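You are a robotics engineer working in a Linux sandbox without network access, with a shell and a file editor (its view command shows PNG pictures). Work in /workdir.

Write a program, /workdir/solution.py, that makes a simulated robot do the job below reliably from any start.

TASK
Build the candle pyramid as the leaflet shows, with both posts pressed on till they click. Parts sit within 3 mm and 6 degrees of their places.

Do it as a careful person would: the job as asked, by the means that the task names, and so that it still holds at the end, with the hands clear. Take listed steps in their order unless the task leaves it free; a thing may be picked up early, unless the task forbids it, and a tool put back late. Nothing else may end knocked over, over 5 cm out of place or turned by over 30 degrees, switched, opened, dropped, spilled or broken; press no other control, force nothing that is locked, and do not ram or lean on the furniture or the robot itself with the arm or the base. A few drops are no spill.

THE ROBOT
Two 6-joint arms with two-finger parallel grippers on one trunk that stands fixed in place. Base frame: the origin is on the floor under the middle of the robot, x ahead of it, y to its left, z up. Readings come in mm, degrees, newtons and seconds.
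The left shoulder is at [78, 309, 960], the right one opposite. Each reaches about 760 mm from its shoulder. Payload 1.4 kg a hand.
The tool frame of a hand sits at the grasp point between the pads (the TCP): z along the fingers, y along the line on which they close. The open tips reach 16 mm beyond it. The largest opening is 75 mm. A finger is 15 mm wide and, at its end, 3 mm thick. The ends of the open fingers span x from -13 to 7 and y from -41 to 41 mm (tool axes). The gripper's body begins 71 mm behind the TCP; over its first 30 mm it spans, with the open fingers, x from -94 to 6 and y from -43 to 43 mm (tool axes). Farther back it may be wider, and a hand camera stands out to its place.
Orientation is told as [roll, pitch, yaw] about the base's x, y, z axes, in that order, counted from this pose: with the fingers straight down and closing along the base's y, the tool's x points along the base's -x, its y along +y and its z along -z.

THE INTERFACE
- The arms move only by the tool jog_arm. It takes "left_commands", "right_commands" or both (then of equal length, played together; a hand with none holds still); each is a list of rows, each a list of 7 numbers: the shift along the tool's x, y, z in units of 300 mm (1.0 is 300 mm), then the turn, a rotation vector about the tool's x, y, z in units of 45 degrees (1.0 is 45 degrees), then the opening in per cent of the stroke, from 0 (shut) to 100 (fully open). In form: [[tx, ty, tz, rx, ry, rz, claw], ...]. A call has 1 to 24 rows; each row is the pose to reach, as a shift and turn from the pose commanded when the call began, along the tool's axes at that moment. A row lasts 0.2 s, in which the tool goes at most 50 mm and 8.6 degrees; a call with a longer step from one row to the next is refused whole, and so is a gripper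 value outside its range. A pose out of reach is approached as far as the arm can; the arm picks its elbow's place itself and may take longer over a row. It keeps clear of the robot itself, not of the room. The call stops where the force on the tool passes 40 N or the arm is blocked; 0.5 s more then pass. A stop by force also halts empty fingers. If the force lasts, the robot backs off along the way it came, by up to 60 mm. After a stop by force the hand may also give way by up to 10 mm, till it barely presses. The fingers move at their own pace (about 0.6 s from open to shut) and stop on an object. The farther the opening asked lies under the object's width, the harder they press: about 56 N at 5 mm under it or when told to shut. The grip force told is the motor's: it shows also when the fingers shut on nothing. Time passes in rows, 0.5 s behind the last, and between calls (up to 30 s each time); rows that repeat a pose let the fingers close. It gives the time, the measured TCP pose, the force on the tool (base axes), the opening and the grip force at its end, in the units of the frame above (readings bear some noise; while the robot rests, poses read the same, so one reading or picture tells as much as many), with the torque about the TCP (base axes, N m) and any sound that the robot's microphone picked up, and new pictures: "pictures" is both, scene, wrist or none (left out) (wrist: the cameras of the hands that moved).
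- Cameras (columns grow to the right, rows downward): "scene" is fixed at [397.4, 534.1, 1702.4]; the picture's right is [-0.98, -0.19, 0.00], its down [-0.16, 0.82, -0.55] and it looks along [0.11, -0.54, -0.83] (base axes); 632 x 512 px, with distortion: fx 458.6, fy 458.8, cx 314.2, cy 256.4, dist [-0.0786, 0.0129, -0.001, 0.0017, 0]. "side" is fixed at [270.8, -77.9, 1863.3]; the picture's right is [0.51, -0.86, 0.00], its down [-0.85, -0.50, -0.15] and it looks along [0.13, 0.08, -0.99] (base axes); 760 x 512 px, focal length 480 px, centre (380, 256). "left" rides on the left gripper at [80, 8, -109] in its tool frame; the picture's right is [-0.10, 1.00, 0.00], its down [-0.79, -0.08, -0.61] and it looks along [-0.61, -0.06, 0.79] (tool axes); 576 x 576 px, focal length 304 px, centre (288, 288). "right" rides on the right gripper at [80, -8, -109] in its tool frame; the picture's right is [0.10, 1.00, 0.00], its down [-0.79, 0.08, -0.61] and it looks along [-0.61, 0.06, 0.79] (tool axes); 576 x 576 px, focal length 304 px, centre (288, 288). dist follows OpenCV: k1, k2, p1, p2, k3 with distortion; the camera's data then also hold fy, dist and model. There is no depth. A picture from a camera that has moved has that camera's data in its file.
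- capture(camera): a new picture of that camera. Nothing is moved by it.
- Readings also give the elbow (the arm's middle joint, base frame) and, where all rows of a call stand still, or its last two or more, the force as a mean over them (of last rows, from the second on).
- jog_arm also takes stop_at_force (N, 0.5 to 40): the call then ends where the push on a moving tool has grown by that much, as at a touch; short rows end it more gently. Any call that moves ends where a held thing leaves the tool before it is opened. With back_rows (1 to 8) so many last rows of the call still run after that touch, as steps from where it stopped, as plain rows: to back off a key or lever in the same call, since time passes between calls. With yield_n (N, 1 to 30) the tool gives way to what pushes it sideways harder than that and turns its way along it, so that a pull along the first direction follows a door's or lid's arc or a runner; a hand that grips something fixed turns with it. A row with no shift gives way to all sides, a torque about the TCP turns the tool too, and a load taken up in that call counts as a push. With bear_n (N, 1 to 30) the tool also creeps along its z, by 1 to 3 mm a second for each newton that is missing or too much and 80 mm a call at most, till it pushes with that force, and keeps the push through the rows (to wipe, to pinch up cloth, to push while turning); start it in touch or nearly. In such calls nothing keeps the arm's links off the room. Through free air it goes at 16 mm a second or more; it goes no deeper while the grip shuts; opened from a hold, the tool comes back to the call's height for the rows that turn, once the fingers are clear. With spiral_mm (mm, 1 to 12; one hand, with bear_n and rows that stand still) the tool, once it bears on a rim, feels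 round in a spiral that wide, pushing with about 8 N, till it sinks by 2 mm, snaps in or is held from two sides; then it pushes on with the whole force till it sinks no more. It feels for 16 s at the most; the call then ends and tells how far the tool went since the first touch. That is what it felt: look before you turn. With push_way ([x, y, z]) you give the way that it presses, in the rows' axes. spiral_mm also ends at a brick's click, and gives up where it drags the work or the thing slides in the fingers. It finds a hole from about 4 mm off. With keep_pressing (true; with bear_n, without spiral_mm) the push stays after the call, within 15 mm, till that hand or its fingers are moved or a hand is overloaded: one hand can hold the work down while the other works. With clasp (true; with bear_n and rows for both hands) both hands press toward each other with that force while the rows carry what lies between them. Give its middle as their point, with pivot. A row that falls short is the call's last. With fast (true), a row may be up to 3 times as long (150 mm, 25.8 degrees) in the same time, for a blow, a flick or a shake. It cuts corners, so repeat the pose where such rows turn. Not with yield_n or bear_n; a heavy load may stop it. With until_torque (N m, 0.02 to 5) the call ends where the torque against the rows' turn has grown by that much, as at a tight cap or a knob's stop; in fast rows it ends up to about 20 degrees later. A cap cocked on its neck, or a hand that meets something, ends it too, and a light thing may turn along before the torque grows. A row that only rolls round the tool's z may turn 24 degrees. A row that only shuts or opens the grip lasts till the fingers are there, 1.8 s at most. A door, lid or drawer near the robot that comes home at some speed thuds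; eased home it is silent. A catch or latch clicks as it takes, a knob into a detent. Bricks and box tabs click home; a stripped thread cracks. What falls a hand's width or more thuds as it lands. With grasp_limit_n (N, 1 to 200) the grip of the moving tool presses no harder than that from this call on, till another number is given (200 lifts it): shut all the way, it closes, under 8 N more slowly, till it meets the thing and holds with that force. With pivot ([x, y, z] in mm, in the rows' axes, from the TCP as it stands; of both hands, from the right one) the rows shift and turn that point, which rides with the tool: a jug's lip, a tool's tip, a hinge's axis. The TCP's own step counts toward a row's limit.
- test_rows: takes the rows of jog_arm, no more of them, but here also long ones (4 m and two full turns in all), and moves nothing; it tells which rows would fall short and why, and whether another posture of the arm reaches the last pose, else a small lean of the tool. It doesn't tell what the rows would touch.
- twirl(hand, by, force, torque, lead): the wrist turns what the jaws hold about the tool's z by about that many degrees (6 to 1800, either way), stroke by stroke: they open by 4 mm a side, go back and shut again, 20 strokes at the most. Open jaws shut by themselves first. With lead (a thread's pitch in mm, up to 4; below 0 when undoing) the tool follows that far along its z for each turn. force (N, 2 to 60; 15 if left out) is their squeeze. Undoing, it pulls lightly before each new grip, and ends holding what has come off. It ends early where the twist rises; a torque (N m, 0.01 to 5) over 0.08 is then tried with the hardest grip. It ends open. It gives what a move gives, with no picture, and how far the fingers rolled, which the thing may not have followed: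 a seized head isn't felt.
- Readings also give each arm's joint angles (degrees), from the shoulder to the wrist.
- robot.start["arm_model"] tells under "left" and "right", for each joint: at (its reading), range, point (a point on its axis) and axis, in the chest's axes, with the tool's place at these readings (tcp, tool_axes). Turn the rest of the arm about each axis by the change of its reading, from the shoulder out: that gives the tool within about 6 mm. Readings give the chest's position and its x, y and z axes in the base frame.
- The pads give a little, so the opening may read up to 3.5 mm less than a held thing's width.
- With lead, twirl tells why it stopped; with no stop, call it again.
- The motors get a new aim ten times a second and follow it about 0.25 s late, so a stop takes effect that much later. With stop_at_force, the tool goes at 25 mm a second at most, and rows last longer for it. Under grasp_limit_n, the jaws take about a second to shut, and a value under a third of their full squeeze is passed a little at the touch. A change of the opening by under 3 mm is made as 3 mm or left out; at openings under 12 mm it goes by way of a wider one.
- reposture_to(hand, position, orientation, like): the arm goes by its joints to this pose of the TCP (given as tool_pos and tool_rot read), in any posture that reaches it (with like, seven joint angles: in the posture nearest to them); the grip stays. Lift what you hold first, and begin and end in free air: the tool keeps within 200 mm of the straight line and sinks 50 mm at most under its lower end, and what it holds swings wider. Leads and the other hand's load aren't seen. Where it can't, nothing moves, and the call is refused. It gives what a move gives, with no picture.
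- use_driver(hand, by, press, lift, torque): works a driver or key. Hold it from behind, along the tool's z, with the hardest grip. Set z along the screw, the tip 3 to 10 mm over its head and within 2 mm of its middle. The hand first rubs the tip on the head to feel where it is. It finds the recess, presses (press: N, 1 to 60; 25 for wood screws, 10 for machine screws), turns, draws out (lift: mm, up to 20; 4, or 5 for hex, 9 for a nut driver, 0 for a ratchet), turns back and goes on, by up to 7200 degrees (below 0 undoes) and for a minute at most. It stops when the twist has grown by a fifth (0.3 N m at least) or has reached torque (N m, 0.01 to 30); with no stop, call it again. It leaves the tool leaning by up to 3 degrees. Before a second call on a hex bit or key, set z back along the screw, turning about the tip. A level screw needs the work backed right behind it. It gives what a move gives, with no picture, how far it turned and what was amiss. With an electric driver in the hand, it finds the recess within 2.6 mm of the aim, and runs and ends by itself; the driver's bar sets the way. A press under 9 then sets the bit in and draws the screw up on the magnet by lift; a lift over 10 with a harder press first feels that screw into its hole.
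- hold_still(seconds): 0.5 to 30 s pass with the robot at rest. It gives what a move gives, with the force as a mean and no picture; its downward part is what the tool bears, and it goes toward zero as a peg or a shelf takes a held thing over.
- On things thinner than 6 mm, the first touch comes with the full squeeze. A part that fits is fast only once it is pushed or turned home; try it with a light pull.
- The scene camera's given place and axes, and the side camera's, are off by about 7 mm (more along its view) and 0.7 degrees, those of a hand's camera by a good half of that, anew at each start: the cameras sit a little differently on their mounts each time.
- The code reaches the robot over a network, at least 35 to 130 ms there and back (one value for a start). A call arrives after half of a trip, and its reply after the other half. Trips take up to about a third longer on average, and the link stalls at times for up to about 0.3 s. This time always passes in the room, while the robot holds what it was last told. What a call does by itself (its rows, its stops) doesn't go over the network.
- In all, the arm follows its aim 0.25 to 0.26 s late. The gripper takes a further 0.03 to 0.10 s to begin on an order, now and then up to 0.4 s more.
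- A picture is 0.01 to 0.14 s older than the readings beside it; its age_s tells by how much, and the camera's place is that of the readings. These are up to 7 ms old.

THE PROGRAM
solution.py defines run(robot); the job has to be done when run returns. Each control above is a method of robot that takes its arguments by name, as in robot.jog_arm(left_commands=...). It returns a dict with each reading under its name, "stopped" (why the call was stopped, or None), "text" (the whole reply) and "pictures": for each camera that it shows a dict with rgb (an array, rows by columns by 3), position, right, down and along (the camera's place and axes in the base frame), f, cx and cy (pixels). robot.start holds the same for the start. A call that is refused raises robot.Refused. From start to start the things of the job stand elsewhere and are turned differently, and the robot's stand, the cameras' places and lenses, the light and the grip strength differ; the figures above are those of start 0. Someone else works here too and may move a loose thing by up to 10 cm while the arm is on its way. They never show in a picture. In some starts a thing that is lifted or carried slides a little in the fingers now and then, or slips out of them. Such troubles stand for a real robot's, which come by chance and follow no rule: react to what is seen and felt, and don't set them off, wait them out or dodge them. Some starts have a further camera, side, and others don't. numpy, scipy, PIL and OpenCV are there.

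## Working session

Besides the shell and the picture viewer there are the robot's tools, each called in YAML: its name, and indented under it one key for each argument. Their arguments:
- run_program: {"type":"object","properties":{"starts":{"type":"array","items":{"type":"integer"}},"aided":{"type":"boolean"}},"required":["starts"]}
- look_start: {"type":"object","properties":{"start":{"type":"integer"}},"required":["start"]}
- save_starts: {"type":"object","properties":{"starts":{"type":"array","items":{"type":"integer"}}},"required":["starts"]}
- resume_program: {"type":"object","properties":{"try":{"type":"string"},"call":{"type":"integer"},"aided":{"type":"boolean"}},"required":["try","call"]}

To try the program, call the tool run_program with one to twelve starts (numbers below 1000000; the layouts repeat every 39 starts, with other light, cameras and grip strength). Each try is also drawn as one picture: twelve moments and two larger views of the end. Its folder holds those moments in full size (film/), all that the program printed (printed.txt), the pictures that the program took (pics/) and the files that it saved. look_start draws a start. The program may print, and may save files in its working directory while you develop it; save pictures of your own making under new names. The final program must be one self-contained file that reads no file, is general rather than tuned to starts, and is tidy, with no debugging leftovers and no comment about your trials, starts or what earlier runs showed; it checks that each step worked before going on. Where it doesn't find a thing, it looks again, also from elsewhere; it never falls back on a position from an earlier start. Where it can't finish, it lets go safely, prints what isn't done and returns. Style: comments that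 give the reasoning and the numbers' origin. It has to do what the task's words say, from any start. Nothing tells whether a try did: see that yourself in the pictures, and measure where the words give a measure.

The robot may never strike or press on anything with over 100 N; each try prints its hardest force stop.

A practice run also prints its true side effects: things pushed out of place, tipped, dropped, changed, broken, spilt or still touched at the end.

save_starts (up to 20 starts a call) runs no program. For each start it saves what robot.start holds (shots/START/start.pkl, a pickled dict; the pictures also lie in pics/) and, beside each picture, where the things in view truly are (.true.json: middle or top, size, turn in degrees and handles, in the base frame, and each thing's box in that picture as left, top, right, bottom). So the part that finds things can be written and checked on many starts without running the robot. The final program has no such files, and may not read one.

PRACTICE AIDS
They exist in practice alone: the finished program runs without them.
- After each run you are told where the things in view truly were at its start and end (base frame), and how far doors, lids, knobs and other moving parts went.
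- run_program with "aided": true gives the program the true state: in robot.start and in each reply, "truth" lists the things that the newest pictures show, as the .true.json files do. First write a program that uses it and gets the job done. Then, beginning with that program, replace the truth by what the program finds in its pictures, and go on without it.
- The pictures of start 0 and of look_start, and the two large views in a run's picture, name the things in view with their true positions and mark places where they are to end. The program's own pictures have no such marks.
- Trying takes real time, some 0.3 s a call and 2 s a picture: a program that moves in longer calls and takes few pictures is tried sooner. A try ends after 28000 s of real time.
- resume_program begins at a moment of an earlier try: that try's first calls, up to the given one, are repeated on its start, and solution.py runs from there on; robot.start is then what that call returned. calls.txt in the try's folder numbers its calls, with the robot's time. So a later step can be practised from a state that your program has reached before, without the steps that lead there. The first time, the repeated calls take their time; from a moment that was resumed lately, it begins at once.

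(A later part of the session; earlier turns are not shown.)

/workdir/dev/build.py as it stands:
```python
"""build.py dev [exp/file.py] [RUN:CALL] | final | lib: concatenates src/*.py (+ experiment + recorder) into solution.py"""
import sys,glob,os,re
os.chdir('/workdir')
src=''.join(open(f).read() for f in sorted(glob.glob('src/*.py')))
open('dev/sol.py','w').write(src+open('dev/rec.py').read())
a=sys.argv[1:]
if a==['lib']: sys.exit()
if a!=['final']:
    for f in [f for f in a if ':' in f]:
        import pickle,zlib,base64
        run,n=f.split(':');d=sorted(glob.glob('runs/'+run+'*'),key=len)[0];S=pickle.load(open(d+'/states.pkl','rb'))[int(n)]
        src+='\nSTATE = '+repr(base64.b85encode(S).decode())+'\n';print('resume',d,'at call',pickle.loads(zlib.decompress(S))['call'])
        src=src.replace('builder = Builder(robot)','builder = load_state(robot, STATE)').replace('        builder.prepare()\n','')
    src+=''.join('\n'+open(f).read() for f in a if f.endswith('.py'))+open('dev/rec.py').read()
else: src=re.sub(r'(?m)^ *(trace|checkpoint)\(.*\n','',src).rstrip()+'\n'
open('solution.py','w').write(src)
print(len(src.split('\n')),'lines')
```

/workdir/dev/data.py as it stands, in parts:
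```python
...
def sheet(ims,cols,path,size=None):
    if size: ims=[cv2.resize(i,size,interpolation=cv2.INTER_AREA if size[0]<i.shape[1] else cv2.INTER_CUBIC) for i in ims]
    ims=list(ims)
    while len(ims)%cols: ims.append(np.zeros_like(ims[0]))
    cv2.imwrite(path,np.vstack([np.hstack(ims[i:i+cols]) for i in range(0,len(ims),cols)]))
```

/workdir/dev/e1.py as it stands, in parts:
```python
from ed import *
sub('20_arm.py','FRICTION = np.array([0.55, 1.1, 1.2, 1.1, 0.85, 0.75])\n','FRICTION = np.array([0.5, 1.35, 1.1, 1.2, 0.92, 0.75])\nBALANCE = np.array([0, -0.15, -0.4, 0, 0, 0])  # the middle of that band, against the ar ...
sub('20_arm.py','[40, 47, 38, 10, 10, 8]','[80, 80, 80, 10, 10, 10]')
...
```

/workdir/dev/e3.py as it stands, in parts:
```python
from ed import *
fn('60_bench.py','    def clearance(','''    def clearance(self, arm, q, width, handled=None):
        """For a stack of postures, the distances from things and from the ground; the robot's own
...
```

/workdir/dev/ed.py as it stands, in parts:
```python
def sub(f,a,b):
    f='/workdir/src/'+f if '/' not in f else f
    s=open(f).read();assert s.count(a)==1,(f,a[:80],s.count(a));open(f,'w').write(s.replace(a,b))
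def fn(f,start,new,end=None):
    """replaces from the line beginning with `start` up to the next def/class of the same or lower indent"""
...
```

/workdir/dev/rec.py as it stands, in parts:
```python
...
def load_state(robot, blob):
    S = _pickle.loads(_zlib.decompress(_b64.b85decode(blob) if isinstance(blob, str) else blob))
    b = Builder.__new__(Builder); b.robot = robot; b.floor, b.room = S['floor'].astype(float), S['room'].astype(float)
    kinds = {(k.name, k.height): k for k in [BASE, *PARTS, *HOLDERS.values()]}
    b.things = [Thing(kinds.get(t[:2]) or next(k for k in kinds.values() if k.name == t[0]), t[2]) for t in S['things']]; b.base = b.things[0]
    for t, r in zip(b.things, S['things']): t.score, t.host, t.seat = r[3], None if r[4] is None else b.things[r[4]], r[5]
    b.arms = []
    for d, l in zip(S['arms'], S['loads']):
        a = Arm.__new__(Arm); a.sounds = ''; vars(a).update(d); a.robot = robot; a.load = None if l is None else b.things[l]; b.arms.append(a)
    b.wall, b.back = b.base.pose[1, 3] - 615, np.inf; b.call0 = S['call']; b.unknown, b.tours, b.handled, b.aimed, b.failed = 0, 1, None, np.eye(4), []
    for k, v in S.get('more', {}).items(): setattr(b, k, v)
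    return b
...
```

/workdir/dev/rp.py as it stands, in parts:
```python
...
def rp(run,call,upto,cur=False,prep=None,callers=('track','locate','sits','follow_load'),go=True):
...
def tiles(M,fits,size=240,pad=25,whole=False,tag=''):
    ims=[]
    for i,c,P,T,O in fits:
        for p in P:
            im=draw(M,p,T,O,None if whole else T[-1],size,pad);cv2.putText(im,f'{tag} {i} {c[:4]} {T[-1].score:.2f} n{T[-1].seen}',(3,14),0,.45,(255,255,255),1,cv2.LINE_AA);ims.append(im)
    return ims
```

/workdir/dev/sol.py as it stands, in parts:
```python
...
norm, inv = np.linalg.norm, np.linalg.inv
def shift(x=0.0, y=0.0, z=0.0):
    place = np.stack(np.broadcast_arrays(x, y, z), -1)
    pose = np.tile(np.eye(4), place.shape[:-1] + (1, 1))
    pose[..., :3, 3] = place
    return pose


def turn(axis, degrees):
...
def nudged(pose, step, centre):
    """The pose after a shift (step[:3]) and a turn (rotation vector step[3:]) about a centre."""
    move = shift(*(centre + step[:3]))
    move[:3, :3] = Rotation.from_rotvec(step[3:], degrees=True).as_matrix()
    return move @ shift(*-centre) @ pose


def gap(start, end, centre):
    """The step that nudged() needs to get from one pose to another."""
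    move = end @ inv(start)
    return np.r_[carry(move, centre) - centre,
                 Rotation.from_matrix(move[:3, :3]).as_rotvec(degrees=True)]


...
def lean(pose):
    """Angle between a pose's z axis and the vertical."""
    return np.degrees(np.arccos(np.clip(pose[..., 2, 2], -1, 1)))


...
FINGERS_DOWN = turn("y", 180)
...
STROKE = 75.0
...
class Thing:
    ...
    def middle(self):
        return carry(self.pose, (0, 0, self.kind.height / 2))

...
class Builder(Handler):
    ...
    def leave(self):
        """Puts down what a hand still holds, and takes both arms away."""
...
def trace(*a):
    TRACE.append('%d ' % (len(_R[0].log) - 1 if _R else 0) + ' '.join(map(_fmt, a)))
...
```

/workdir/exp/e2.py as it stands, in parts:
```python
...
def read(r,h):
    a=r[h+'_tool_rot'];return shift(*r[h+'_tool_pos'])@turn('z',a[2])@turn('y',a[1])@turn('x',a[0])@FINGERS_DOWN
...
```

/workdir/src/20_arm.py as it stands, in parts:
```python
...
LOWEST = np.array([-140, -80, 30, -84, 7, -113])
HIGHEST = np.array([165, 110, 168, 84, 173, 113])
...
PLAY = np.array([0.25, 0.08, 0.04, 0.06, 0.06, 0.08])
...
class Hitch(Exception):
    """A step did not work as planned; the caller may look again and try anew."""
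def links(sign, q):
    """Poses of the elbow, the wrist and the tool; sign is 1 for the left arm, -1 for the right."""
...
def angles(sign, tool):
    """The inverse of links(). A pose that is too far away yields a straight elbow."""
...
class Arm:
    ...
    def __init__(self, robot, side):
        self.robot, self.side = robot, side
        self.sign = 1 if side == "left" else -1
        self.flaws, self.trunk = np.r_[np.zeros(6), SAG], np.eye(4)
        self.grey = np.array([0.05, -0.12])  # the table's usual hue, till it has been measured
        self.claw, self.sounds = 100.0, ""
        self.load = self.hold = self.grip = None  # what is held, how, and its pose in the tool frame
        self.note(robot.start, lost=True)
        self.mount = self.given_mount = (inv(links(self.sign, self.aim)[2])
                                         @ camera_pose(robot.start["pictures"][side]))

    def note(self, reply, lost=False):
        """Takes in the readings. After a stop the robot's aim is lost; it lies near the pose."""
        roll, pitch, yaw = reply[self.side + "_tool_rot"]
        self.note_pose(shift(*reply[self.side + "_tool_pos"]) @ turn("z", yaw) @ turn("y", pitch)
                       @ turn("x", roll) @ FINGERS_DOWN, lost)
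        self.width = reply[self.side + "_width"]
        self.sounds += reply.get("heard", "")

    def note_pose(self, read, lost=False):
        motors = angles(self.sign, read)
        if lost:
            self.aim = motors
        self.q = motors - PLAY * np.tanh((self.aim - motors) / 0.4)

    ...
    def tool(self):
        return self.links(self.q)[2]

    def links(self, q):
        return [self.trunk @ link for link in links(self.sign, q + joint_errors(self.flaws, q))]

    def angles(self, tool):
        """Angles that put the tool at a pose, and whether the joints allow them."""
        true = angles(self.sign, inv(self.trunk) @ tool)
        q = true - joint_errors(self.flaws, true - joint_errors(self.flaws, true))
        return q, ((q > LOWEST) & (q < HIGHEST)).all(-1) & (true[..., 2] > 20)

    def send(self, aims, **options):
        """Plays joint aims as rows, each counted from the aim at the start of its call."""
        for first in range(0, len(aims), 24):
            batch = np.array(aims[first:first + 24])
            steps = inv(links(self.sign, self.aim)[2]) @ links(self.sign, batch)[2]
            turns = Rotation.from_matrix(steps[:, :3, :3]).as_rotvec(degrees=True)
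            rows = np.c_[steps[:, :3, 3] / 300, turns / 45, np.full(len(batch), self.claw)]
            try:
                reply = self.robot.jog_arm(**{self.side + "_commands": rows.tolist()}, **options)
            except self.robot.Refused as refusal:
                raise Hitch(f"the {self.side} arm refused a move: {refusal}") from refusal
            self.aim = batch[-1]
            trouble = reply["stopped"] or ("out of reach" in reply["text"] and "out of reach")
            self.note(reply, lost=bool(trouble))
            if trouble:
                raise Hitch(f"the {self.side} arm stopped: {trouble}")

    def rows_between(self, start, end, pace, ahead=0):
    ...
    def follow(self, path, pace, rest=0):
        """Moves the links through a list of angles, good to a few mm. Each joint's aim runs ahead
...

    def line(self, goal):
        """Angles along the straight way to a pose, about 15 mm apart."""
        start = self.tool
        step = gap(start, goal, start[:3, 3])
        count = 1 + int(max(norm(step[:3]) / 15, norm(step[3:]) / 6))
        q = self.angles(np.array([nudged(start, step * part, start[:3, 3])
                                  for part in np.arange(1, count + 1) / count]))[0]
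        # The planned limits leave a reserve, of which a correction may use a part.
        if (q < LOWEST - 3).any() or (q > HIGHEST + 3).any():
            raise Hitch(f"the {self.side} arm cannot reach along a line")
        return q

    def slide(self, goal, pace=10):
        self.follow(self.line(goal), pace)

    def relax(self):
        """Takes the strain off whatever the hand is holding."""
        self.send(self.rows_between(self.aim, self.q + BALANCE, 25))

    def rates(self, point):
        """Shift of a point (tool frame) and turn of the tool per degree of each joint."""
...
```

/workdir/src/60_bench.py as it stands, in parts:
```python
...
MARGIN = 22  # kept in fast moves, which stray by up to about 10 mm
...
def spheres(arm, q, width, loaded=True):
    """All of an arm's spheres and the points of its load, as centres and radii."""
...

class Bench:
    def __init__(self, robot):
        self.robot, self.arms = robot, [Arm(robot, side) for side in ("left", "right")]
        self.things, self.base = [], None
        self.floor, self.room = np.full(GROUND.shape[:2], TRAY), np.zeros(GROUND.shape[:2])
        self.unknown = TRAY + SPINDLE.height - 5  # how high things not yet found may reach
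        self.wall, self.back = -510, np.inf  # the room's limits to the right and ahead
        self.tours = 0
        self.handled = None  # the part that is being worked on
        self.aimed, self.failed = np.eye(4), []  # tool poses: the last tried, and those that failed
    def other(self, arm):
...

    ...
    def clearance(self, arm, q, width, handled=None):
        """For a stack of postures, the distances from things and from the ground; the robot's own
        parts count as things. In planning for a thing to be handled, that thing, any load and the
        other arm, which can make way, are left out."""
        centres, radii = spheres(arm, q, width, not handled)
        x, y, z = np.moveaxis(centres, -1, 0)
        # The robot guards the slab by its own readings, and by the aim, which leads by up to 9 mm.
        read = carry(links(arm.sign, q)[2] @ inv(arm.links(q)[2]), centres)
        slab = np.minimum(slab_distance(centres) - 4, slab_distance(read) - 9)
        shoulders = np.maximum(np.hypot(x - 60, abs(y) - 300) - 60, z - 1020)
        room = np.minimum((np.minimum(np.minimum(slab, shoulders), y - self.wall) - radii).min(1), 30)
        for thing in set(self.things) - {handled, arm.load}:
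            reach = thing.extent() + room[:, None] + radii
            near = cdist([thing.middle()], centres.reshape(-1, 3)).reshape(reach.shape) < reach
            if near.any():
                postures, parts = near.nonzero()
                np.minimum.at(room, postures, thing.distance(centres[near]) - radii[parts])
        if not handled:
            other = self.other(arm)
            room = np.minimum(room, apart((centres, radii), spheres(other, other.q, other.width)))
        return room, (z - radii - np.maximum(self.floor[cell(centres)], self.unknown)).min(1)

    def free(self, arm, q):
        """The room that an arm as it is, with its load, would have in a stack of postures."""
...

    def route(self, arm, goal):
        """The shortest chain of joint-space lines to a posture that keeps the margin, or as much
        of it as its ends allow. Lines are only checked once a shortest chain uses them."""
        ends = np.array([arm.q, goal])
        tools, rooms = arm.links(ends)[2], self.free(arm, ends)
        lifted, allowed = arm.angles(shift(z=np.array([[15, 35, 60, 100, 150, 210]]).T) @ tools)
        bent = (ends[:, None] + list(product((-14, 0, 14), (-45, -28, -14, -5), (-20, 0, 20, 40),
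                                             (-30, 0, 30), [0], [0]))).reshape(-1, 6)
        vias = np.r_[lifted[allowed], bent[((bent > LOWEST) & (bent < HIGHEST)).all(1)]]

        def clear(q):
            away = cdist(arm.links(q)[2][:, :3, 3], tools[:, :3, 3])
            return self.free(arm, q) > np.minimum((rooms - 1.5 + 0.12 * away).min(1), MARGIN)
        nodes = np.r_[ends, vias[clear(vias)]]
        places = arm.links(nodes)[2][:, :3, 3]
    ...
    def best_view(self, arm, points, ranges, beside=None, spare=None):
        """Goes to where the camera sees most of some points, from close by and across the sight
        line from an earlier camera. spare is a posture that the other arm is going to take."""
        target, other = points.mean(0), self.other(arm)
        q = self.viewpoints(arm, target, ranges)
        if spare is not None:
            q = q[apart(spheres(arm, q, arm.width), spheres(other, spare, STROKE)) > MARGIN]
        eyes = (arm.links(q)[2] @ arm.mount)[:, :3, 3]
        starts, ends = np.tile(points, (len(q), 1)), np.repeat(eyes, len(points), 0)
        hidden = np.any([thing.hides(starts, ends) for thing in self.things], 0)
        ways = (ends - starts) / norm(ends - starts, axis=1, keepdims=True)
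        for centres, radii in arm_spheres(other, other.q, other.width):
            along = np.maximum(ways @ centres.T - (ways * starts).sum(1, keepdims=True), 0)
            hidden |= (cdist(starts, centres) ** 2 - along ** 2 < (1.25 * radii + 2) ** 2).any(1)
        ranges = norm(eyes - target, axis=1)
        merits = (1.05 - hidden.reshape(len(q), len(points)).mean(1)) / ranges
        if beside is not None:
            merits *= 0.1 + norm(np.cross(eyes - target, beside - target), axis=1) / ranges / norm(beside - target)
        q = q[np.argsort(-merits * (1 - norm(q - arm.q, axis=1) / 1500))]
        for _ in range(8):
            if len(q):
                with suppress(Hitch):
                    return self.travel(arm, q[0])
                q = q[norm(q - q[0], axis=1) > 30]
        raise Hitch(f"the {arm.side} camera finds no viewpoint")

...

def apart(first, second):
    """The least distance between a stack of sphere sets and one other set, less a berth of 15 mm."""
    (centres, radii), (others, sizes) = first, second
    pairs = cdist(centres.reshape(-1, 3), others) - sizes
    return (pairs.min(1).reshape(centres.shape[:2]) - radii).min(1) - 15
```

```bash
cd /workdir/dev; python - <<'E'
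from ed import *
A='20_arm.py'
sub(A,'''        self.note(robot.start, lost=True)
''','''        self.note(robot.start, stopped=True)
        self.astray = True  # whether the robot's own aim may differ from this one
''')
fn(A,'    def note(','''    def note(self, reply, stopped=False):
        """Takes in the readings. After a stop, the aim is at or near the pose that is read."""
        roll, pitch, yaw = reply[self.side + "_tool_rot"]
        self.note_pose(shift(*reply[self.side + "_tool_pos"]) @ turn("z", yaw) @ turn("y", pitch)
                       @ turn("x", roll) @ FINGERS_DOWN, stopped)
        self.width = reply[self.side + "_width"]
        self.sounds += reply.get("heard", "")
''')
fn(A,'    def note_pose(','''    def note_pose(self, read, stopped=False):
        motors = angles(self.sign, read)
        if stopped:
            self.aim = motors
        self.q = motors - PLAY * np.tanh((self.aim - motors) / 0.4)
''')
sub(A,'''            self.note(reply, lost=bool(trouble))
            if trouble:
                raise Hitch(f"the {self.side} arm stopped: {trouble}")
''','''            self.note(reply, bool(trouble))
            if trouble:
                self.astray = "commanded pose is now the measured one" not in trouble
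            if self.astray:
                self.restate()
            if trouble:
                raise Hitch(f"the {self.side} arm stopped: {trouble}")

    def restate(self):
        """Tells the robot the aim outright, as rows alone would carry a difference on for good."""
        pose = links(self.sign, self.aim)[2] @ inv(FINGERS_DOWN)
        with suppress(self.robot.Refused):
            reply = self.robot.reposture_to(
                hand=self.side, position=pose[:3, 3].tolist(), like=np.insert(self.aim, 2, 0).tolist(),
                orientation=Rotation.from_matrix(pose[:3, :3]).as_euler("xyz", degrees=True).tolist())
            self.astray = bool(reply["stopped"])
            self.note(reply, self.astray)
''')
fn(A,'    def line(','''    def closest(self, tool):
        """The angles that come closest to a pose, using a part of the reserve that the planned
        limits leave. A degree counts as a mm, so the hand leans before it leaves its way."""
        q, bounds = self.angles(tool)[0], (LOWEST - 3, HIGHEST + 3)
        if (q == np.clip(q, *bounds)).all():
            return q
        best = least_squares(lambda q: gap(self.links(q)[2], tool, tool[:3, 3]),
                             np.clip(q, *bounds), bounds=bounds)
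        if norm(best.fun) > 12:
            raise Hitch(f"the {self.side} arm cannot reach along a line")
        return best.x
''')
fn(A,'    def slide(','''    def slide(self, goal, pace=10):
        """Goes straight to a pose, by way of postures about 15 mm apart."""
        start = self.tool
        step = gap(start, goal, start[:3, 3])
        count = 1 + int(max(norm(step[:3]) / 15, norm(step[3:]) / 6))
        self.follow([self.closest(nudged(start, step * part, start[:3, 3]))
                     for part in np.arange(1, count + 1) / count], pace)
''')
B='60_bench.py'
sub(B,'''        tools, rooms = arm.links(ends)[2], self.free(arm, ends)
''','''        tools, rooms = arm.links(ends)[2], np.array(self.clearance(arm, ends, arm.width))[:, None]
        if rooms[0, 0, 1] < -5:
            raise Hitch(f"the {arm.side} arm's goal is blocked")
''')
sub(B,'''            away = cdist(arm.links(q)[2][:, :3, 3], tools[:, :3, 3])
            return self.free(arm, q) > np.minimum((rooms - 1.5 + 0.12 * away).min(1), MARGIN)
''','''            # The room has to grow with the distance from an end, and fast among unknown things.
            away = cdist(arm.links(q)[2][:, :3, 3], tools[:, :3, 3])
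            least = rooms - 1.5 + 0.12 * away
            least[1] += np.clip(-rooms[1], 0, 0.5 * away)
            return (self.clearance(arm, q, arm.width) > np.minimum(least.min(2), MARGIN)).all(0)
''')
E
grep -n "line(\|lost" ../src/*.py *.py | grep -v "^\(t[0-9]\|b[0-9]\|f[0-9]\|lib1\|fitdev\)" | cut -c1-160 | head -20; cat mock.py | head -60; cat sim.py
```

```text
../src/30_shapes.py:87:    def outline(self, eye):
../src/40_vision.py:63:        points, tangents = thing.kind.outline(carry(inv(thing.pose), eye))
dims.py:8:            t.kind=K;eye=carry(inv(t.pose),p.pose[:3,3]);pts=K.outline(eye)[0];W=carry(t.pose,pts)
dims.py:13:                q=k.outline(eye)[0]
ds.py:26:        u=p.project(carry(around.pose,around.kind.outline(carry(inv(around.pose),p.pose[:3,3]))[0]))[0]
h10.py:6:    cv2.line(im,f((160,-900)),f((160,900)),(0,0,0),2)
sol.py:161:        self.note(robot.start, lost=True)
sol.py:165:    def note(self, reply, lost=False):
sol.py:166:        """Takes in the readings. After a stop the robot's aim is lost; it lies near the pose."""
sol.py:169:                       @ turn("x", roll) @ FINGERS_DOWN, lost)
sol.py:173:    def note_pose(self, read, lost=False):
sol.py:175:        if lost:
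sol.py:205:            self.note(reply, lost=bool(trouble))
sol.py:242:    def line(self, goal):
sol.py:255:        self.follow(self.line(goal), pace)
sol.py:403:    def outline(self, eye):
sol.py:589:        points, tangents = thing.kind.outline(carry(inv(thing.pose), eye))
w1.py:19:    for y in (-700,-600,-500,500,600,700): cv2.line(o,((950-y)//5,0),((950-y)//5,220),(0,255,255) if abs(y)==600 else (255,255,0),1)
"""Smoke test: perfect arms, pictures drawn from nothing (blank) -> exercises the error paths."""
import sys,pickle,zlib,time;sys.path.insert(0,'/workdir/dev')
import sol;from sol import *
from replay import Fake
class Mock:
    class Refused(Exception): pass
    def __init__(s): s.log=[0];s.b=None;s.q={}
    def jog_arm(s,left_commands=None,right_commands=None,**k):
        s.log.append(0);a=s.b.arms[left_commands is None];r=np.array((left_commands or right_commands)[-1])
        T=links(a.sign,a.aim)[2];D=shift(*r[:3]*300);D[:3,:3]=Rotation.from_rotvec(r[3:6]*45,degrees=True).as_matrix();T=T@D
        aim=angles(a.sign,T)-BALANCE;q=s.q[a.side]=np.clip(s.q.get(a.side,a.q),aim-FRICTION,aim+FRICTION);T=links(a.sign,q)[2]
        e=Rotation.from_matrix((T@inv(FINGERS_DOWN))[:3,:3]).as_euler('xyz',degrees=True)
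        return {'stopped':None,'text':'',a.side+'_tool_pos':T[:3,3],a.side+'_tool_rot':e,a.side+'_width':max(r[6]*.75,s.thick)}
    def capture(s,camera):
        s.log.append(0);a=s.b.arms[camera=='right'];C=links(a.sign,s.q.get(a.side,a.q))[2]@a.given_mount
        return {'pictures':{camera:dict(rgb=np.random.randint(100,104,(576,576,3)).astype(np.uint8),position=C[:3,3],right=C[:3,0],down=C[:3,1],along=C[:3,2],f=304,cx=288,cy=288)}}
def old(path):
    S=pickle.load(open(path,'rb'));R=Mock();R.thick=0;R.b=load_state(R,zlib.compress(pickle.dumps(S)));sol._R[:]=[R];return R.b
if __name__=='__main__':
    b=old('/workdir/runs/021_start0/post.pkl');sol.PATIENCE=2;t=time.time()
    try: b.build()
    except Hitch as h: print('H',h)
    b.leave();print('\n'.join(sol.TRACE[:12]),time.time()-t)
    # vision always agrees
    def fit(pictures,things,movers,others,*a):
        for t in things: t.score,t.seen=.6,200
    sol.fit=fit;sol.snap=lambda *a:0.5;sol.TRACE.clear();sol.PATIENCE=3
    b=old('/workdir/runs/021_start0/cup.pkl');sq=Arm.squeeze;pr=Arm.press
    def squeeze(a,n): b.robot.thick=HOLDS[b.handled.kind].widths[0];sq(a,n);a.width=b.robot.thick=HOLDS[b.handled.kind].widths[H[0]]
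    H=[0];tk=Handler.take
    def take(s,a,t,h): H[0]=h;tk(s,a,t,h)
    def press(a,*k): pr(a,*k);a.sounds='snap'
    Arm.squeeze=squeeze;Handler.take=take;Arm.press=press
    try: b.build()
    except Hitch as h: print('H',h)
    b.leave();print(len(b.built()),'\n'.join(x for x in sol.TRACE if 'HITCH' in x),time.time()-t)
    b=old('/workdir/runs/021_start0/singer.pkl');t=b.handled=b.loose(SINGER)[0];_,a,h,st=plan(b,[t],b.place(*next(b.vacancies())[1:3]),9);b.take(a,t,h);b.leave();print(a.load,t.pose.round(1))
"""python sim.py N...: runs build() on a synthetic bench (layout N%39, seed N) with mock arms and mock vision."""
import os;os.environ['OPENBLAS_NUM_THREADS']='1'
import sys,pickle,json,glob,time,io,contextlib,sol
from sol import *
from mock import Mock
cv2.setNumThreads(1);np.set_printoptions(precision=1,suppress=True,linewidth=200)
NAMES={'brass candle cup':CUP,'pyramid candle':CANDLE,'turntable':TURNTABLE,'carol singer':SINGER,'cross bar':BAR,'spindle':SPINDLE,'fan wheel':FAN,'pyramid base':BASE}
class Robot(Mock):
    def jog_arm(s,left_commands=None,right_commands=None,**k):
        a=s.b.arms[left_commands is None];R=np.array(left_commands or right_commands);D=shift(*R[:,:3].T*300);D[:,:3,:3]=Rotation.from_rotvec(R[:,3:6]*45,degrees=True).as_matrix()
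        q=angles(a.sign,links(a.sign,a.aim)[2]@D)
        class N: links=staticmethod(lambda q:links(a.sign,q));load=None
        c,r=spheres(N,q,a.width);g=(slab_distance(c)-r).min()
        if g<3: trace('WARN guard %.0f'%g)
        s.thick=HOLDS[a.load.kind].widths[a.hold] if a.load else s.next if R[-1,6]==0 else 0
        return Mock.jog_arm(s,left_commands,right_commands)
    def capture(s,camera):
        s.log.append(0);a=s.b.arms[camera=='right'];C=links(a.sign,s.q.get(a.side,a.q))[2]@a.given_mount
        return {'pictures':{camera:dict(position=C[:3,3],right=C[:3,0],down=C[:3,1],along=C[:3,2],f=304,cx=288,cy=288)}}
def pinit(s,arm,raw,arms):
    s.arm,s.focal,s.centre=arm,304,np.array([287.5,287.5]);s.postures={e:(e.q.copy(),e.width) for e in arms};s.tone=np.zeros((576,576,0));s.refresh()
Picture.__init__=pinit
def mfit(pictures,things,movers,others,*a):
    c=sys._getframe(1).f_code.co_name
    for t in things:
        t.score,t.seen=.6,200
        if c in('locate','sits','follow_load'):
            n=sum(len(p.edges(t,others)[0]) for p in pictures)
            if n<50: trace('WARN',c,t.kind.name,'seen',n)
sol.fit=mfit;sol.snap=lambda *a:0.5;Handler.find_turn=lambda *a:0;Builder.take_stock=lambda s:0;sol.checkpoint=lambda b,seat:trace('==',seat and seat[0].name);sol.PATIENCE=6
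tk,pr=Handler.take,Arm.press
def take(s,a,t,h): s.robot.next=HOLDS[t.kind].widths[h];tk(s,a,t,h)
def press(a,p,n): trace('strain',abs(a.strain(p,30)).max());a.sounds='snap'
Handler.take,Arm.press=take,press
def bench(n):
    rng=np.random.default_rng(n);T={}
    for f in glob.glob(f'/workdir/shots/{n%39}/pics/*.true.json'):
        for t in json.load(open(f))['things']: T[(t['name'],tuple(t['centre']))]=t
    R=Robot();R.start=pickle.load(open(f'/workdir/shots/{n%39}/start.pkl','rb'));B=R.b=Builder(R);sol._R[:]=[R]
    sp=np.array([t for t in T.values() if t['name']=='spindle'][0]['centre'][:2])
    d=GROUND[...,:2]-sp;tray=(d[...,0]>-255)&(d[...,0]<68)&((d[...,1]>-40)&(d[...,1]<207)|(d[...,1]>492)&(d[...,1]<737));B.floor=np.where(tray,TRAY,TABLE)
    for t in sorted(T.values(),key=lambda t:t['name']!='pyramid base'):
        k=NAMES[t['name']];c=np.array(t['centre'],float)
        if t['tilt']>15: P=turn('z',rng.uniform(0,360))@turn('y',t['tilt']);P=shift(*c-carry(P,(0,0,k.height/2)))@P
        else: P=shift(*c[:2],TRAY if t['foot_top_z'][0]>744 else TABLE)@turn('z',t['yaw']+90)
        B.things.append(Thing(k,P))
        if k in HOLDERS: B.things.append(Thing(HOLDERS[k],shift(*c[:2],TRAY)))
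    B.things+=[Thing(POST,shift(*sp+(0,y),TRAY)) for y in(85,165)];B.base=B.things[0];B.unknown=0
    rims=np.concatenate([t.middle()+circle(t.kind.radius+25,16) for t in B.things])
    among=cv2.fillConvexPoly(np.zeros(tray.shape,np.uint8),cv2.convexHull(np.int32(cell(rims)[::-1]).T),1)>0
    B.room=3*sum(distance_transform_edt(among&(d[...,0]>-300)&l) for l in(tray,~tray))
    B.wall=B.base.pose[1,3]-WALL;B.back=max(t.middle()[0]+t.kind.radius for t in B.things)
    for a in B.arms: a.q=a.aim=PARKED.copy();a.flaws[:]=0
    return B
def go(n):
    B=bench(n);sol.TRACE.clear();t=time.process_time();end='OK'
    with contextlib.redirect_stdout(io.StringIO()):
        try: B.build()
        except Hitch as h: end='FAIL'
        B.leave()
    o=[];k=None
    for l in sol.TRACE:
        w=l.split()
        if w[1]=='plan':
            if w[2]!=k: k=w[2];o.append('|'+k[:3])
            o.append('%.0f'%float(w[-1]))
        if 'tilt' in w: o[-1]+='*'*('stop' in w)+('(%.0f)'%float(w[3]) if k in('post','bar','spindle','fan') else '')
        if w[1]=='strain': o[-1]+='s%.0f'%float(w[2])
        if w[1] in('HITCH','WARN') and o[-1:]!=['<'+' '.join(w[2:])[:45]+'>']: o.append('<'+' '.join(w[2:])[:45]+'>')
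    print(n,end,B.base.pose[:2,3].round(),round(bearing(B.base.pose[:,0])),' '.join(o),'calls',len(B.robot.log),'cpu',round(time.process_time()-t),flush=True);return B
if __name__=='__main__':
    for n in sys.argv[1:]: go(int(n))
```

```bash
cd /workdir/dev; python - <<'E'
from ed import *
B='60_bench.py'
s=open('/workdir/src/'+B).read();s=s[:s.index('\n\ndef apart(')];open('/workdir/src/'+B,'w').write(s)
sub(B,'''class Bench:
''','''def apart(first, second):
    """The distance between the arms, less a berth of 15 mm. Each is given as (arm, angles,
    opening), the first with a stack of angles."""
    def whole(arm, q, width):
        centres, radii = spheres(arm, q, width)
        elbow = arm.links(q)[0][..., None, :3, 3]
        upper = elbow + ((60, 300 * arm.sign, 960) - elbow) * [[0.2], [0.4], [0.6]]
        return np.concatenate([centres, upper], -2), np.r_[radii, 42, 42, 42]
    (centres, radii), (others, sizes) = whole(*first), whole(*second)
    pairs = cdist(centres.reshape(-1, 3), others) - sizes
    return (pairs.min(1).reshape(centres.shape[:2]) - radii).min(1) - 15


class Bench:
''')
sub(B,'apart((centres, radii), spheres(other, other.q, other.width))','apart((arm, q, width), (other, other.q, other.width))')
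sub(B,'apart(spheres(arm, q, arm.width), spheres(other, spare, STROKE))','apart((arm, q, arm.width), (other, spare, STROKE))')
sub('./mock.py','    def capture(s,camera):','''    def reposture_to(s,hand,**k): return s.last
    def capture(s,camera):''')
sub('./mock.py',"        return {'stopped':None,'text':'',a.side+'_tool_pos':T[:3,3],a.side+'_tool_rot':e,a.side+'_width':max(r[6]*.75,s.thick)}","        s.last={'stopped':None,'text':'',a.side+'_tool_pos':T[:3,3],a.side+'_tool_rot':e,a.side+'_width':max(r[6]*.75,s.thick)};return s.last")
sub('./rec.py',"a.sounds = '';","a.sounds, a.astray = '', False;")
E
cd ..; python dev/build.py lib; cd dev; cat > r12.py <<'E'
from rp import *
ims=[]
for s,cs in [(2,[193]),(1,[212,215]),(6,[])]:
    for c in cs:
        M=rp(f'031_start{s}',c,c);ims+=tiles(M,M.FITS[-1:],tag=s,size=400,pad=50)
        print(s,c,[(t['centre'],t['yaw'],t['tilt']) for t in M.L[c][2]['truth'] if 'cup' in t['name']],M.FITS[-1][3][0].middle(),M.lean(M.FITS[-1][3][0].pose))
sheet(ims,4,'../v/x.png')
E
python r12.py; grep -B12 "not where it was" ../runs/031_start6/trace.txt | grep -v stock | head -30 | cut -c1-120; grep "found cup" ../runs/031_start1/trace.txt;  sed -n '/^181 /,/^193 /p' ../runs/031_start2/trace.txt
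```

```text
2 193 [([461.0, 136.0, 775.0], -89.0, 0), ([298.0, 354.0, 762.0], -19.0, 0), ([324.0, -265.0, 762.0], 173.0, 0), ([305.0, 231.0, 762.0], -90.0, 0)] [ 323.24805881 -286.28206965  763.61048271] 55.734774110437336
1 212 [([297.0, 437.0, 762.0], 73.0, 0), ([397.0, 121.0, 775.0], -146.0, 0), ([288.0, 123.0, 775.0], -177.0, 0), ([395.0, -19.0, 775.0], -71.0, 0)] [301.7890633  441.95783254 753.55405694] 2.641136845015473
1 215 [([297.0, 437.0, 762.0], 73.0, 0), ([397.0, 121.0, 775.0], -146.0, 0), ([288.0, 123.0, 775.0], -177.0, 0), ([395.0, -19.0, 775.0], -71.0, 0)] [300.98998393 442.32025865 753.83069882] 2.662657593956915
77 found cup [322.6 255.0 760.3] 2.04 0.67
77 found cup [318.8 358.2 752.2] 2.78 0.64
89 found cup [273.4 142.4 756.7] 54.10 0.59
89 found cup [521.5 72.9 755.3] 115.37 0.53
89 == cup call 89
89 plan cup [273.4 142.4 756.7] 54.10 7.81
89   right tilt 76.00 stop
95   locate [0.4 6.5 -0.9] 0.50
98   locate [-0.6 -0.4 -0.2] 0.46
99   at [-0.1 -0.6 -2.3 -0.1 -0.4 0.0]
100   width 18.40 19.20
112   locate [2.5 -5.8 -0.2] 0.10
112 HITCH the cup is not where it was
--
184   again [-0.5 0.1 -8.4 -0.4 -0.2 -0.3]
185   relaxed [-0.2 1.1 -7.6 -0.3 -0.2 -0.3]
190   track 0.65
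190   sits cup [-0.9 0.2 -0.4] 1.36 0.45 282
190 == cup call 190
190 plan cup [521.5 72.9 755.3] 115.37 12.88
190   right tilt 96.00 stop
195   locate [2.4 1.6 -1.0] 0.54
198   locate [0.8 -0.4 -0.6] 0.45
199   at [-0.9 -2.1 1.4 -0.3 1.0 0.2]
200   width 33.10 34.00
211   locate [6.3 -0.0 -0.1] 0.12
211 HITCH the cup is not where it was
--
1143   track 0.70
1268 found post [488.6 -121.5 847.0] 0.14 0.52
82 found cup [276.9 236.2 758.4] 2.01 0.69
82 found cup [258.8 303.1 759.1] 1.71 0.62
82 found cup [301.0 441.3 753.3] 2.61 0.62
88 found cup [228.4 430.0 757.9] 43.17 0.55
303 found cup [299.9 438.3 762.7] 0.81 0.60
181   width 32.80 34.00
193   locate [-1.1 -3.3 -0.1] 0.17
```

View /workdir/v/x.png

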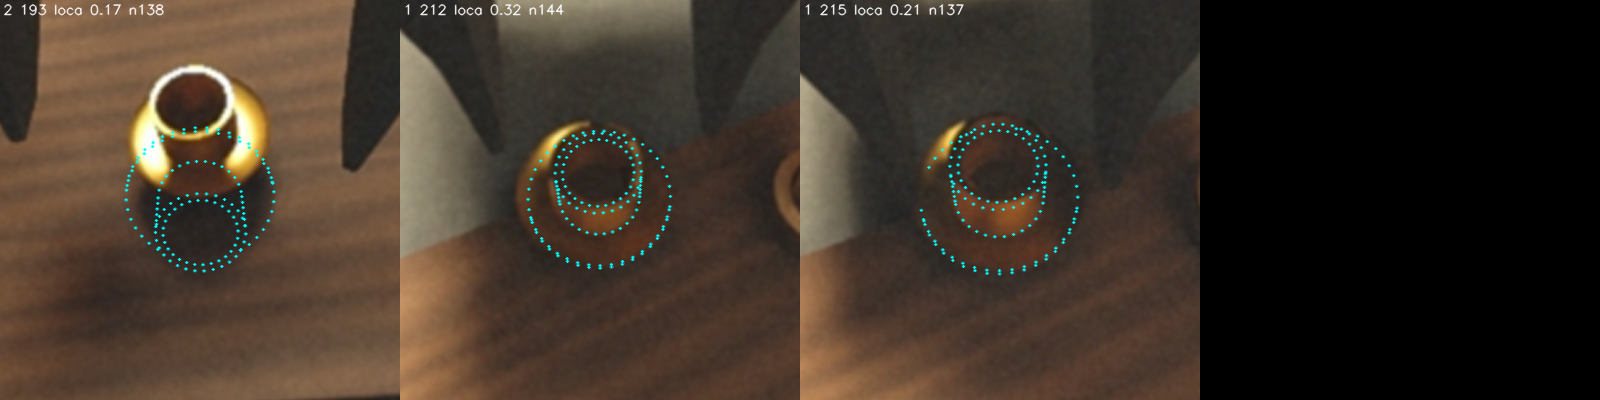

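```bash
cd /workdir/dev; python - <<'E'
import glob,re,collections
D=collections.defaultdict(list)
for f in sorted(glob.glob('/workdir/runs/03[01]*/trace.txt')):
    L=open(f).read().split('\n');k=None;n=0
    for j,l in enumerate(L):
        w=l.split()
        if len(w)<2: continue
        if w[1]=='plan': k=w[2]+('*' if float(w[-2])>15 else '');n=0
        if w[1]=='locate':
            n+=1;D[k,min(n,3)].append(float(w[-1]))
            if n==1 and float(w[-1])<.45: print(f[14:-10],k,l,'|',L[j+1],'|',[x for x in L[j:j+8] if 'width' in x or 'HITCH' in x][:1])
for k in sorted(D): print(k,len(D[k]),' '.join('%.2f'%x for x in sorted(D[k])[:9]))
E
```

```text
030_start16 post* 375   locate [3.2 -0.9 0.0] 0.13 | 375 HITCH the post is not where it was | ['375 HITCH the post is not where it was']
030_start16 post* 426   locate [2.7 -3.4 -0.2] 0.15 | 426 HITCH the post is not where it was | ['426 HITCH the post is not where it was']
030_start16 post* 477   locate [3.9 3.5 -0.1] 0.13 | 477 HITCH the post is not where it was | ['477 HITCH the post is not where it was']
030_start18 post 202   locate [0.2 -2.2 -0.4] 0.22 | 202 HITCH the post is not where it was | ['202 HITCH the post is not where it was']
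030_start18 post 286   locate [-4.9 -0.7 -0.7] 0.26 | 289   locate [3.1 -1.6 -0.6] 0.33 | ['291   width 18.80 19.80']
030_start23 turntable 70   locate [-1.7 -1.2 -0.2] 0.06 | 70 HITCH the turntable is not where it was | ['70 HITCH the turntable is not where it was']
031_start0 candle 420   locate [-2.2 -0.5 -0.3] 0.44 | 423   locate [1.3 0.4 0.8] 0.50 | ['426   width 13.10 14']
031_start1 cup* 91   locate [-1.2 0.4 0.5] 0.25 | 94   locate [0.0 -0.8 0.1] 0.26 | ['96   width 18.60 19.20']
031_start1 cup 126   locate [0.0 -2.0 0.3] 0.37 | 129   locate [-0.4 0.1 0.8] 0.37 | ['131   width 18.20 19.20']
031_start1 cup 212   locate [0.8 0.7 0.2] 0.32 | 215   locate [-0.8 0.4 0.3] 0.21 | ['217   width 30.40 19.20']
031_start13 candle 441   locate [-1.1 -0.7 -0.0] 0.43 | 444   locate [-0.1 0.9 -0.5] 0.44 | ['446   width 12.90 14']
031_start16 cup 110   locate [0.1 -2.7 -0.5] 0.38 | 113   locate [0.1 -0.2 -0.2] 0.53 | ['115   width 18.30 19.20']
031_start16 turntable 397   locate [3.8 -5.7 0.0] 0.06 | 397 HITCH the turntable is not where it was | ['397 HITCH the turntable is not where it was']
031_start2 cup 283   locate [-0.1 0.3 1.9] 0.44 | 286   locate [1.1 -0.3 1.0] 0.46 | ['290   width 18.30 19.20']
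031_start22 cup* 93   locate [1.1 -0.9 -0.7] 0.43 | 96   locate [-1.3 0.9 0.1] 0.50 | ['99   width 18.40 19.20']
031_start22 cup 163   locate [2.8 0.6 1.3] 0.32 | 166   locate [-1.9 -0.7 0.8] 0.42 | ['168   width 18.60 19.20']
031_start22 candle 450   locate [0.9 0.3 -0.1] 0.36 | 453   locate [0.8 -1.9 -0.4] 0.43 | ['455   width 13.00 14']
031_start22 post 553   locate [-3.0 -2.7 -0.8] 0.28 | 556   locate [0.2 -0.4 0.2] 0.13 | ['559   width 0.00 19.80']
031_start6 post 741   locate [5.9 -0.7 0.4] 0.25 | 744   locate [-0.4 -1.6 1.0] 0.26 | ['746   width 0.00 19.80']
('bar', 1) 7 0.51 0.60 0.60 0.62 0.63 0.63 0.70
('bar', 2) 7 0.49 0.53 0.56 0.60 0.63 0.64 0.64
('candle', 1) 29 0.36 0.43 0.44 0.46 0.51 0.52 0.54 0.56 0.56
('candle', 2) 29 0.43 0.43 0.44 0.44 0.45 0.48 0.49 0.50 0.50
('cup', 1) 27 0.32 0.32 0.37 0.38 0.44 0.46 0.46 0.46 0.48
('cup', 2) 26 0.12 0.21 0.37 0.38 0.41 0.42 0.44 0.45 0.45
('cup*', 1) 12 0.25 0.43 0.46 0.48 0.50 0.50 0.51 0.54 0.57
('cup*', 2) 12 0.26 0.37 0.45 0.46 0.47 0.50 0.51 0.53 0.53
('cup*', 3) 4 0.10 0.12 0.17 0.44
('fan', 1) 5 0.51 0.60 0.63 0.66 0.69
('fan', 2) 5 0.45 0.45 0.46 0.53 0.53
('post', 1) 25 0.22 0.25 0.26 0.28 0.57 0.58 0.62 0.63 0.63
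('post', 2) 24 0.13 0.26 0.33 0.56 0.57 0.57 0.61 0.61 0.61
('post', 3) 1 0.76
('post*', 1) 3 0.13 0.13 0.15
('singer', 1) 19 0.48 0.58 0.59 0.60 0.60 0.61 0.62 0.63 0.63
('singer', 2) 19 0.16 0.33 0.44 0.44 0.44 0.44 0.46 0.47 0.50
('singer*', 1) 6 0.56 0.61 0.63 0.64 0.66 0.69
('singer*', 2) 6 0.47 0.53 0.54 0.57 0.57 0.66
('singer*', 3) 1 0.59
('spindle', 1) 6 0.54 0.59 0.68 0.69 0.72 0.73
('spindle', 2) 6 0.64 0.68 0.70 0.76 0.79 0.81
('turntable', 1) 14 0.06 0.06 0.61 0.63 0.63 0.64 0.65 0.65 0.66
('turntable', 2) 12 0.52 0.54 0.56 0.58 0.58 0.58 0.59 0.60 0.61
```

```bash
cd /workdir; grep -h -B1 " press " runs/03[01]*/trace.txt | grep -v "^--" | cut -c1-130 | awk '{ $1=""; print }' | head -70
```

```text
 relaxed [-0.8 -1.8 -14.3 -0.9 1.4 0.0]
 press 8 [-0.2 -2.7 0.2 -0.8 1.3 -0.1] [0.0 2.5 1.5 0.5 -0.1 0.0]
 press 14 [-2.2 -1.0 -0.9 -1.0 1.4 0.2] snap [0.0 4.3 2.6 0.8 -0.3 0.1]
 relaxed [-1.7 1.3 -13.1 -0.5 1.1 -0.1]
 press 8 [-1.7 0.8 1.8 -0.5 1.0 0.0] [0.0 3.4 2.2 5.9 -0.1 -0.0]
 press 14 [-1.7 1.5 1.9 -0.4 0.9 0.1] [0.1 6.0 3.8 10.3 -0.2 -0.0]
 press 20 [-2.6 -0.4 0.3 -0.5 1.1 0.0] snap [0.1 8.5 5.4 14.7 -0.2 -0.0]
 relaxed [-0.7 1.2 -12.4 -0.1 0.4 -0.1]
 press 8 [-0.3 1.5 2.1 -0.0 0.4 -0.1] [0.0 3.1 2.0 4.7 0.1 -0.0]
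 press 14 [-2.1 3.1 1.9 -0.1 0.4 0.1] [0.1 5.5 3.5 8.2 0.2 -0.0]
 press 20 [-2.4 2.3 0.8 -0.3 0.5 0.0] snap [0.1 7.8 5.0 11.6 0.2 -0.0]
 relaxed [-0.6 -2.6 -14.6 -0.1 0.2 0.1]
 press 8 [-0.6 -2.0 0.1 0.0 0.0 0.2] [0.0 3.8 2.5 8.3 0.2 0.1]
 press 14 [-0.1 -2.6 -0.1 0.1 -0.1 0.1] [0.1 6.6 4.3 14.5 0.4 0.1]
 press 20 [-0.6 -2.2 -0.8 0.1 0.1 0.0] snap [0.1 9.4 6.1 20.7 0.6 0.1]
 relaxed [-0.8 0.4 -11.9 -0.9 1.2 -0.3]
 press 8 [-0.9 1.2 3.0 -0.9 1.1 -0.2] [0.0 3.4 2.2 5.9 -0.0 0.1]
 press 14 [-1.0 1.5 3.0 -0.9 1.1 -0.1] [0.0 5.9 3.8 10.3 -0.1 0.1]
 press 20 [-4.9 0.0 2.1 -1.1 1.8 -0.3] snap [0.1 8.3 5.4 14.2 -0.1 0.1]
 relaxed [-0.4 -1.2 -12.2 0.1 1.0 -0.0]
 press 8 [-0.6 0.6 2.0 0.1 1.0 0.1] [0.0 3.0 2.0 4.3 0.3 -0.0]
 press 14 [-1.0 1.0 1.7 0.1 1.0 0.3] [0.0 5.3 3.4 7.6 0.6 -0.1]
 press 20 [-1.6 1.6 1.7 0.2 0.9 0.2] [0.0 7.5 4.9 11.0 0.8 -0.1]
 press 25 [-2.4 -0.6 0.5 -0.1 1.5 0.3] snap [0.1 9.3 6.1 13.1 1.0 -0.2]
 relaxed [0.3 -1.7 -13.6 -0.8 1.2 -0.2]
 press 8 [0.4 -0.7 1.0 -0.8 1.1 -0.2] [0.0 2.8 1.7 2.1 0.0 -0.0]
 press 14 [0.4 -0.6 1.1 -0.8 1.1 -0.2] [0.0 4.8 3.0 3.7 0.0 -0.0]
 press 20 [-2.8 -3.4 0.1 -1.1 1.7 -0.3] snap [0.0 6.8 4.2 4.8 0.1 -0.0]
 relaxed [-1.4 -1.6 -13.9 -1.1 1.4 0.0]
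 press 8 [-1.1 -1.3 0.6 -1.1 1.3 0.0] [0.0 2.3 1.6 1.3 0.1 -0.0]
 press 14 [-2.0 -0.5 0.8 -1.0 1.2 0.3] [0.0 3.9 2.7 2.4 0.2 -0.1]
 press 20 [-0.6 -2.3 -0.4 -1.2 1.3 0.1] snap [0.0 5.6 3.9 3.2 0.3 -0.1]
 relaxed [-1.2 0.0 -13.4 -0.7 0.8 0.2]
 press 8 [-0.7 0.1 1.2 -0.6 0.7 0.2] [0.0 2.5 1.5 0.8 -0.0 0.0]
 press 14 [0.0 -0.8 1.2 -0.6 0.7 0.0] [0.1 4.3 2.7 1.4 -0.1 0.0]
 press 20 [-1.9 0.9 -0.2 -0.7 0.8 0.3] snap [0.1 6.2 3.8 2.0 -0.1 0.0]
 relaxed [-0.4 1.8 -12.8 -0.5 1.0 0.2]
 press 8 [-0.2 2.5 1.6 -0.4 0.9 0.3] [0.0 2.0 1.3 -0.8 0.0 0.0]
 press 14 [-0.2 2.5 1.4 -0.4 0.9 0.3] [0.0 3.4 2.3 -1.4 0.1 0.0]
 press 20 [-1.0 1.0 0.3 -0.4 1.1 0.1] snap [0.0 4.9 3.2 -2.1 0.2 -0.0]
 relaxed [-0.8 -2.7 -13.8 -2.2 0.5 0.7]
 press 8 [-0.9 -2.3 0.9 -2.4 0.3 0.8] [0.0 2.5 1.5 0.7 -0.5 0.1]
 press 14 [-0.3 -2.9 0.8 -2.4 0.3 0.8] [0.0 4.3 2.7 1.2 -0.8 0.2]
 press 20 [-0.5 -7.4 -1.2 -3.2 0.9 0.6] snap [0.0 6.2 3.7 1.1 -1.3 0.4]
 relaxed [-1.1 -3.7 -14.0 -1.3 -0.3 1.1]
 press 8 [-0.8 -3.6 0.7 -1.3 -0.3 1.1] [0.0 1.9 1.3 -1.2 -0.4 0.1]
 press 14 [0.3 -2.6 -0.4 -1.1 -0.5 1.3] snap [0.0 3.3 2.2 -2.0 -0.6 0.1]
 relaxed [0.1 0.8 -12.5 -0.6 1.0 -0.3]
 press 8 [-1.3 3.1 1.8 -0.5 0.8 -0.1] [0.0 3.4 2.2 5.8 0.3 -0.0]
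 press 14 [-1.2 3.5 2.4 -0.5 0.8 -0.1] [0.1 6.0 3.8 10.3 0.5 -0.0]
 press 20 [-2.6 2.1 0.9 -0.7 1.2 -0.1] snap [0.1 8.5 5.4 14.3 0.7 -0.0]
 relaxed [0.4 1.5 -12.7 0.1 0.9 -0.0]
 press 8 [-1.0 1.2 1.8 -0.1 1.1 0.0] [0.1 3.9 2.5 8.9 0.0 -0.1]
 press 14 [-1.2 1.5 1.7 -0.1 1.1 0.1] [0.1 6.8 4.4 15.6 0.0 -0.2]
 press 20 [-2.1 -0.8 0.2 -0.3 1.1 0.0] snap [0.1 9.6 6.3 22.1 0.0 -0.2]
 relaxed [-0.4 -0.3 -13.5 -0.2 1.3 -0.1]
 press 8 [0.1 0.4 1.2 -0.2 1.2 -0.1] [0.0 2.7 1.8 3.1 -0.2 0.0]
 press 14 [0.0 0.3 1.2 -0.2 1.2 -0.1] [0.0 4.7 3.2 5.4 -0.3 0.0]
 press 20 [-0.1 0.5 1.2 -0.2 1.2 -0.1] [0.0 6.7 4.5 7.8 -0.4 0.1]
 press 25 [-0.7 -0.2 -0.1 -0.3 1.4 -0.2] snap [0.0 8.3 5.6 9.5 -0.5 0.1]
 relaxed [-2.0 -0.1 -13.1 -0.2 1.2 0.1]
 press 8 [-2.1 1.2 0.9 -0.1 1.1 0.1] [0.0 2.3 1.5 0.8 -0.0 0.0]
 press 14 [-1.9 0.5 0.7 -0.1 1.1 0.1] [0.0 4.1 2.7 1.5 -0.0 0.0]
 press 20 [-2.5 0.6 -0.2 -0.0 1.3 0.0] snap [0.0 5.8 3.8 2.0 -0.0 -0.0]
```

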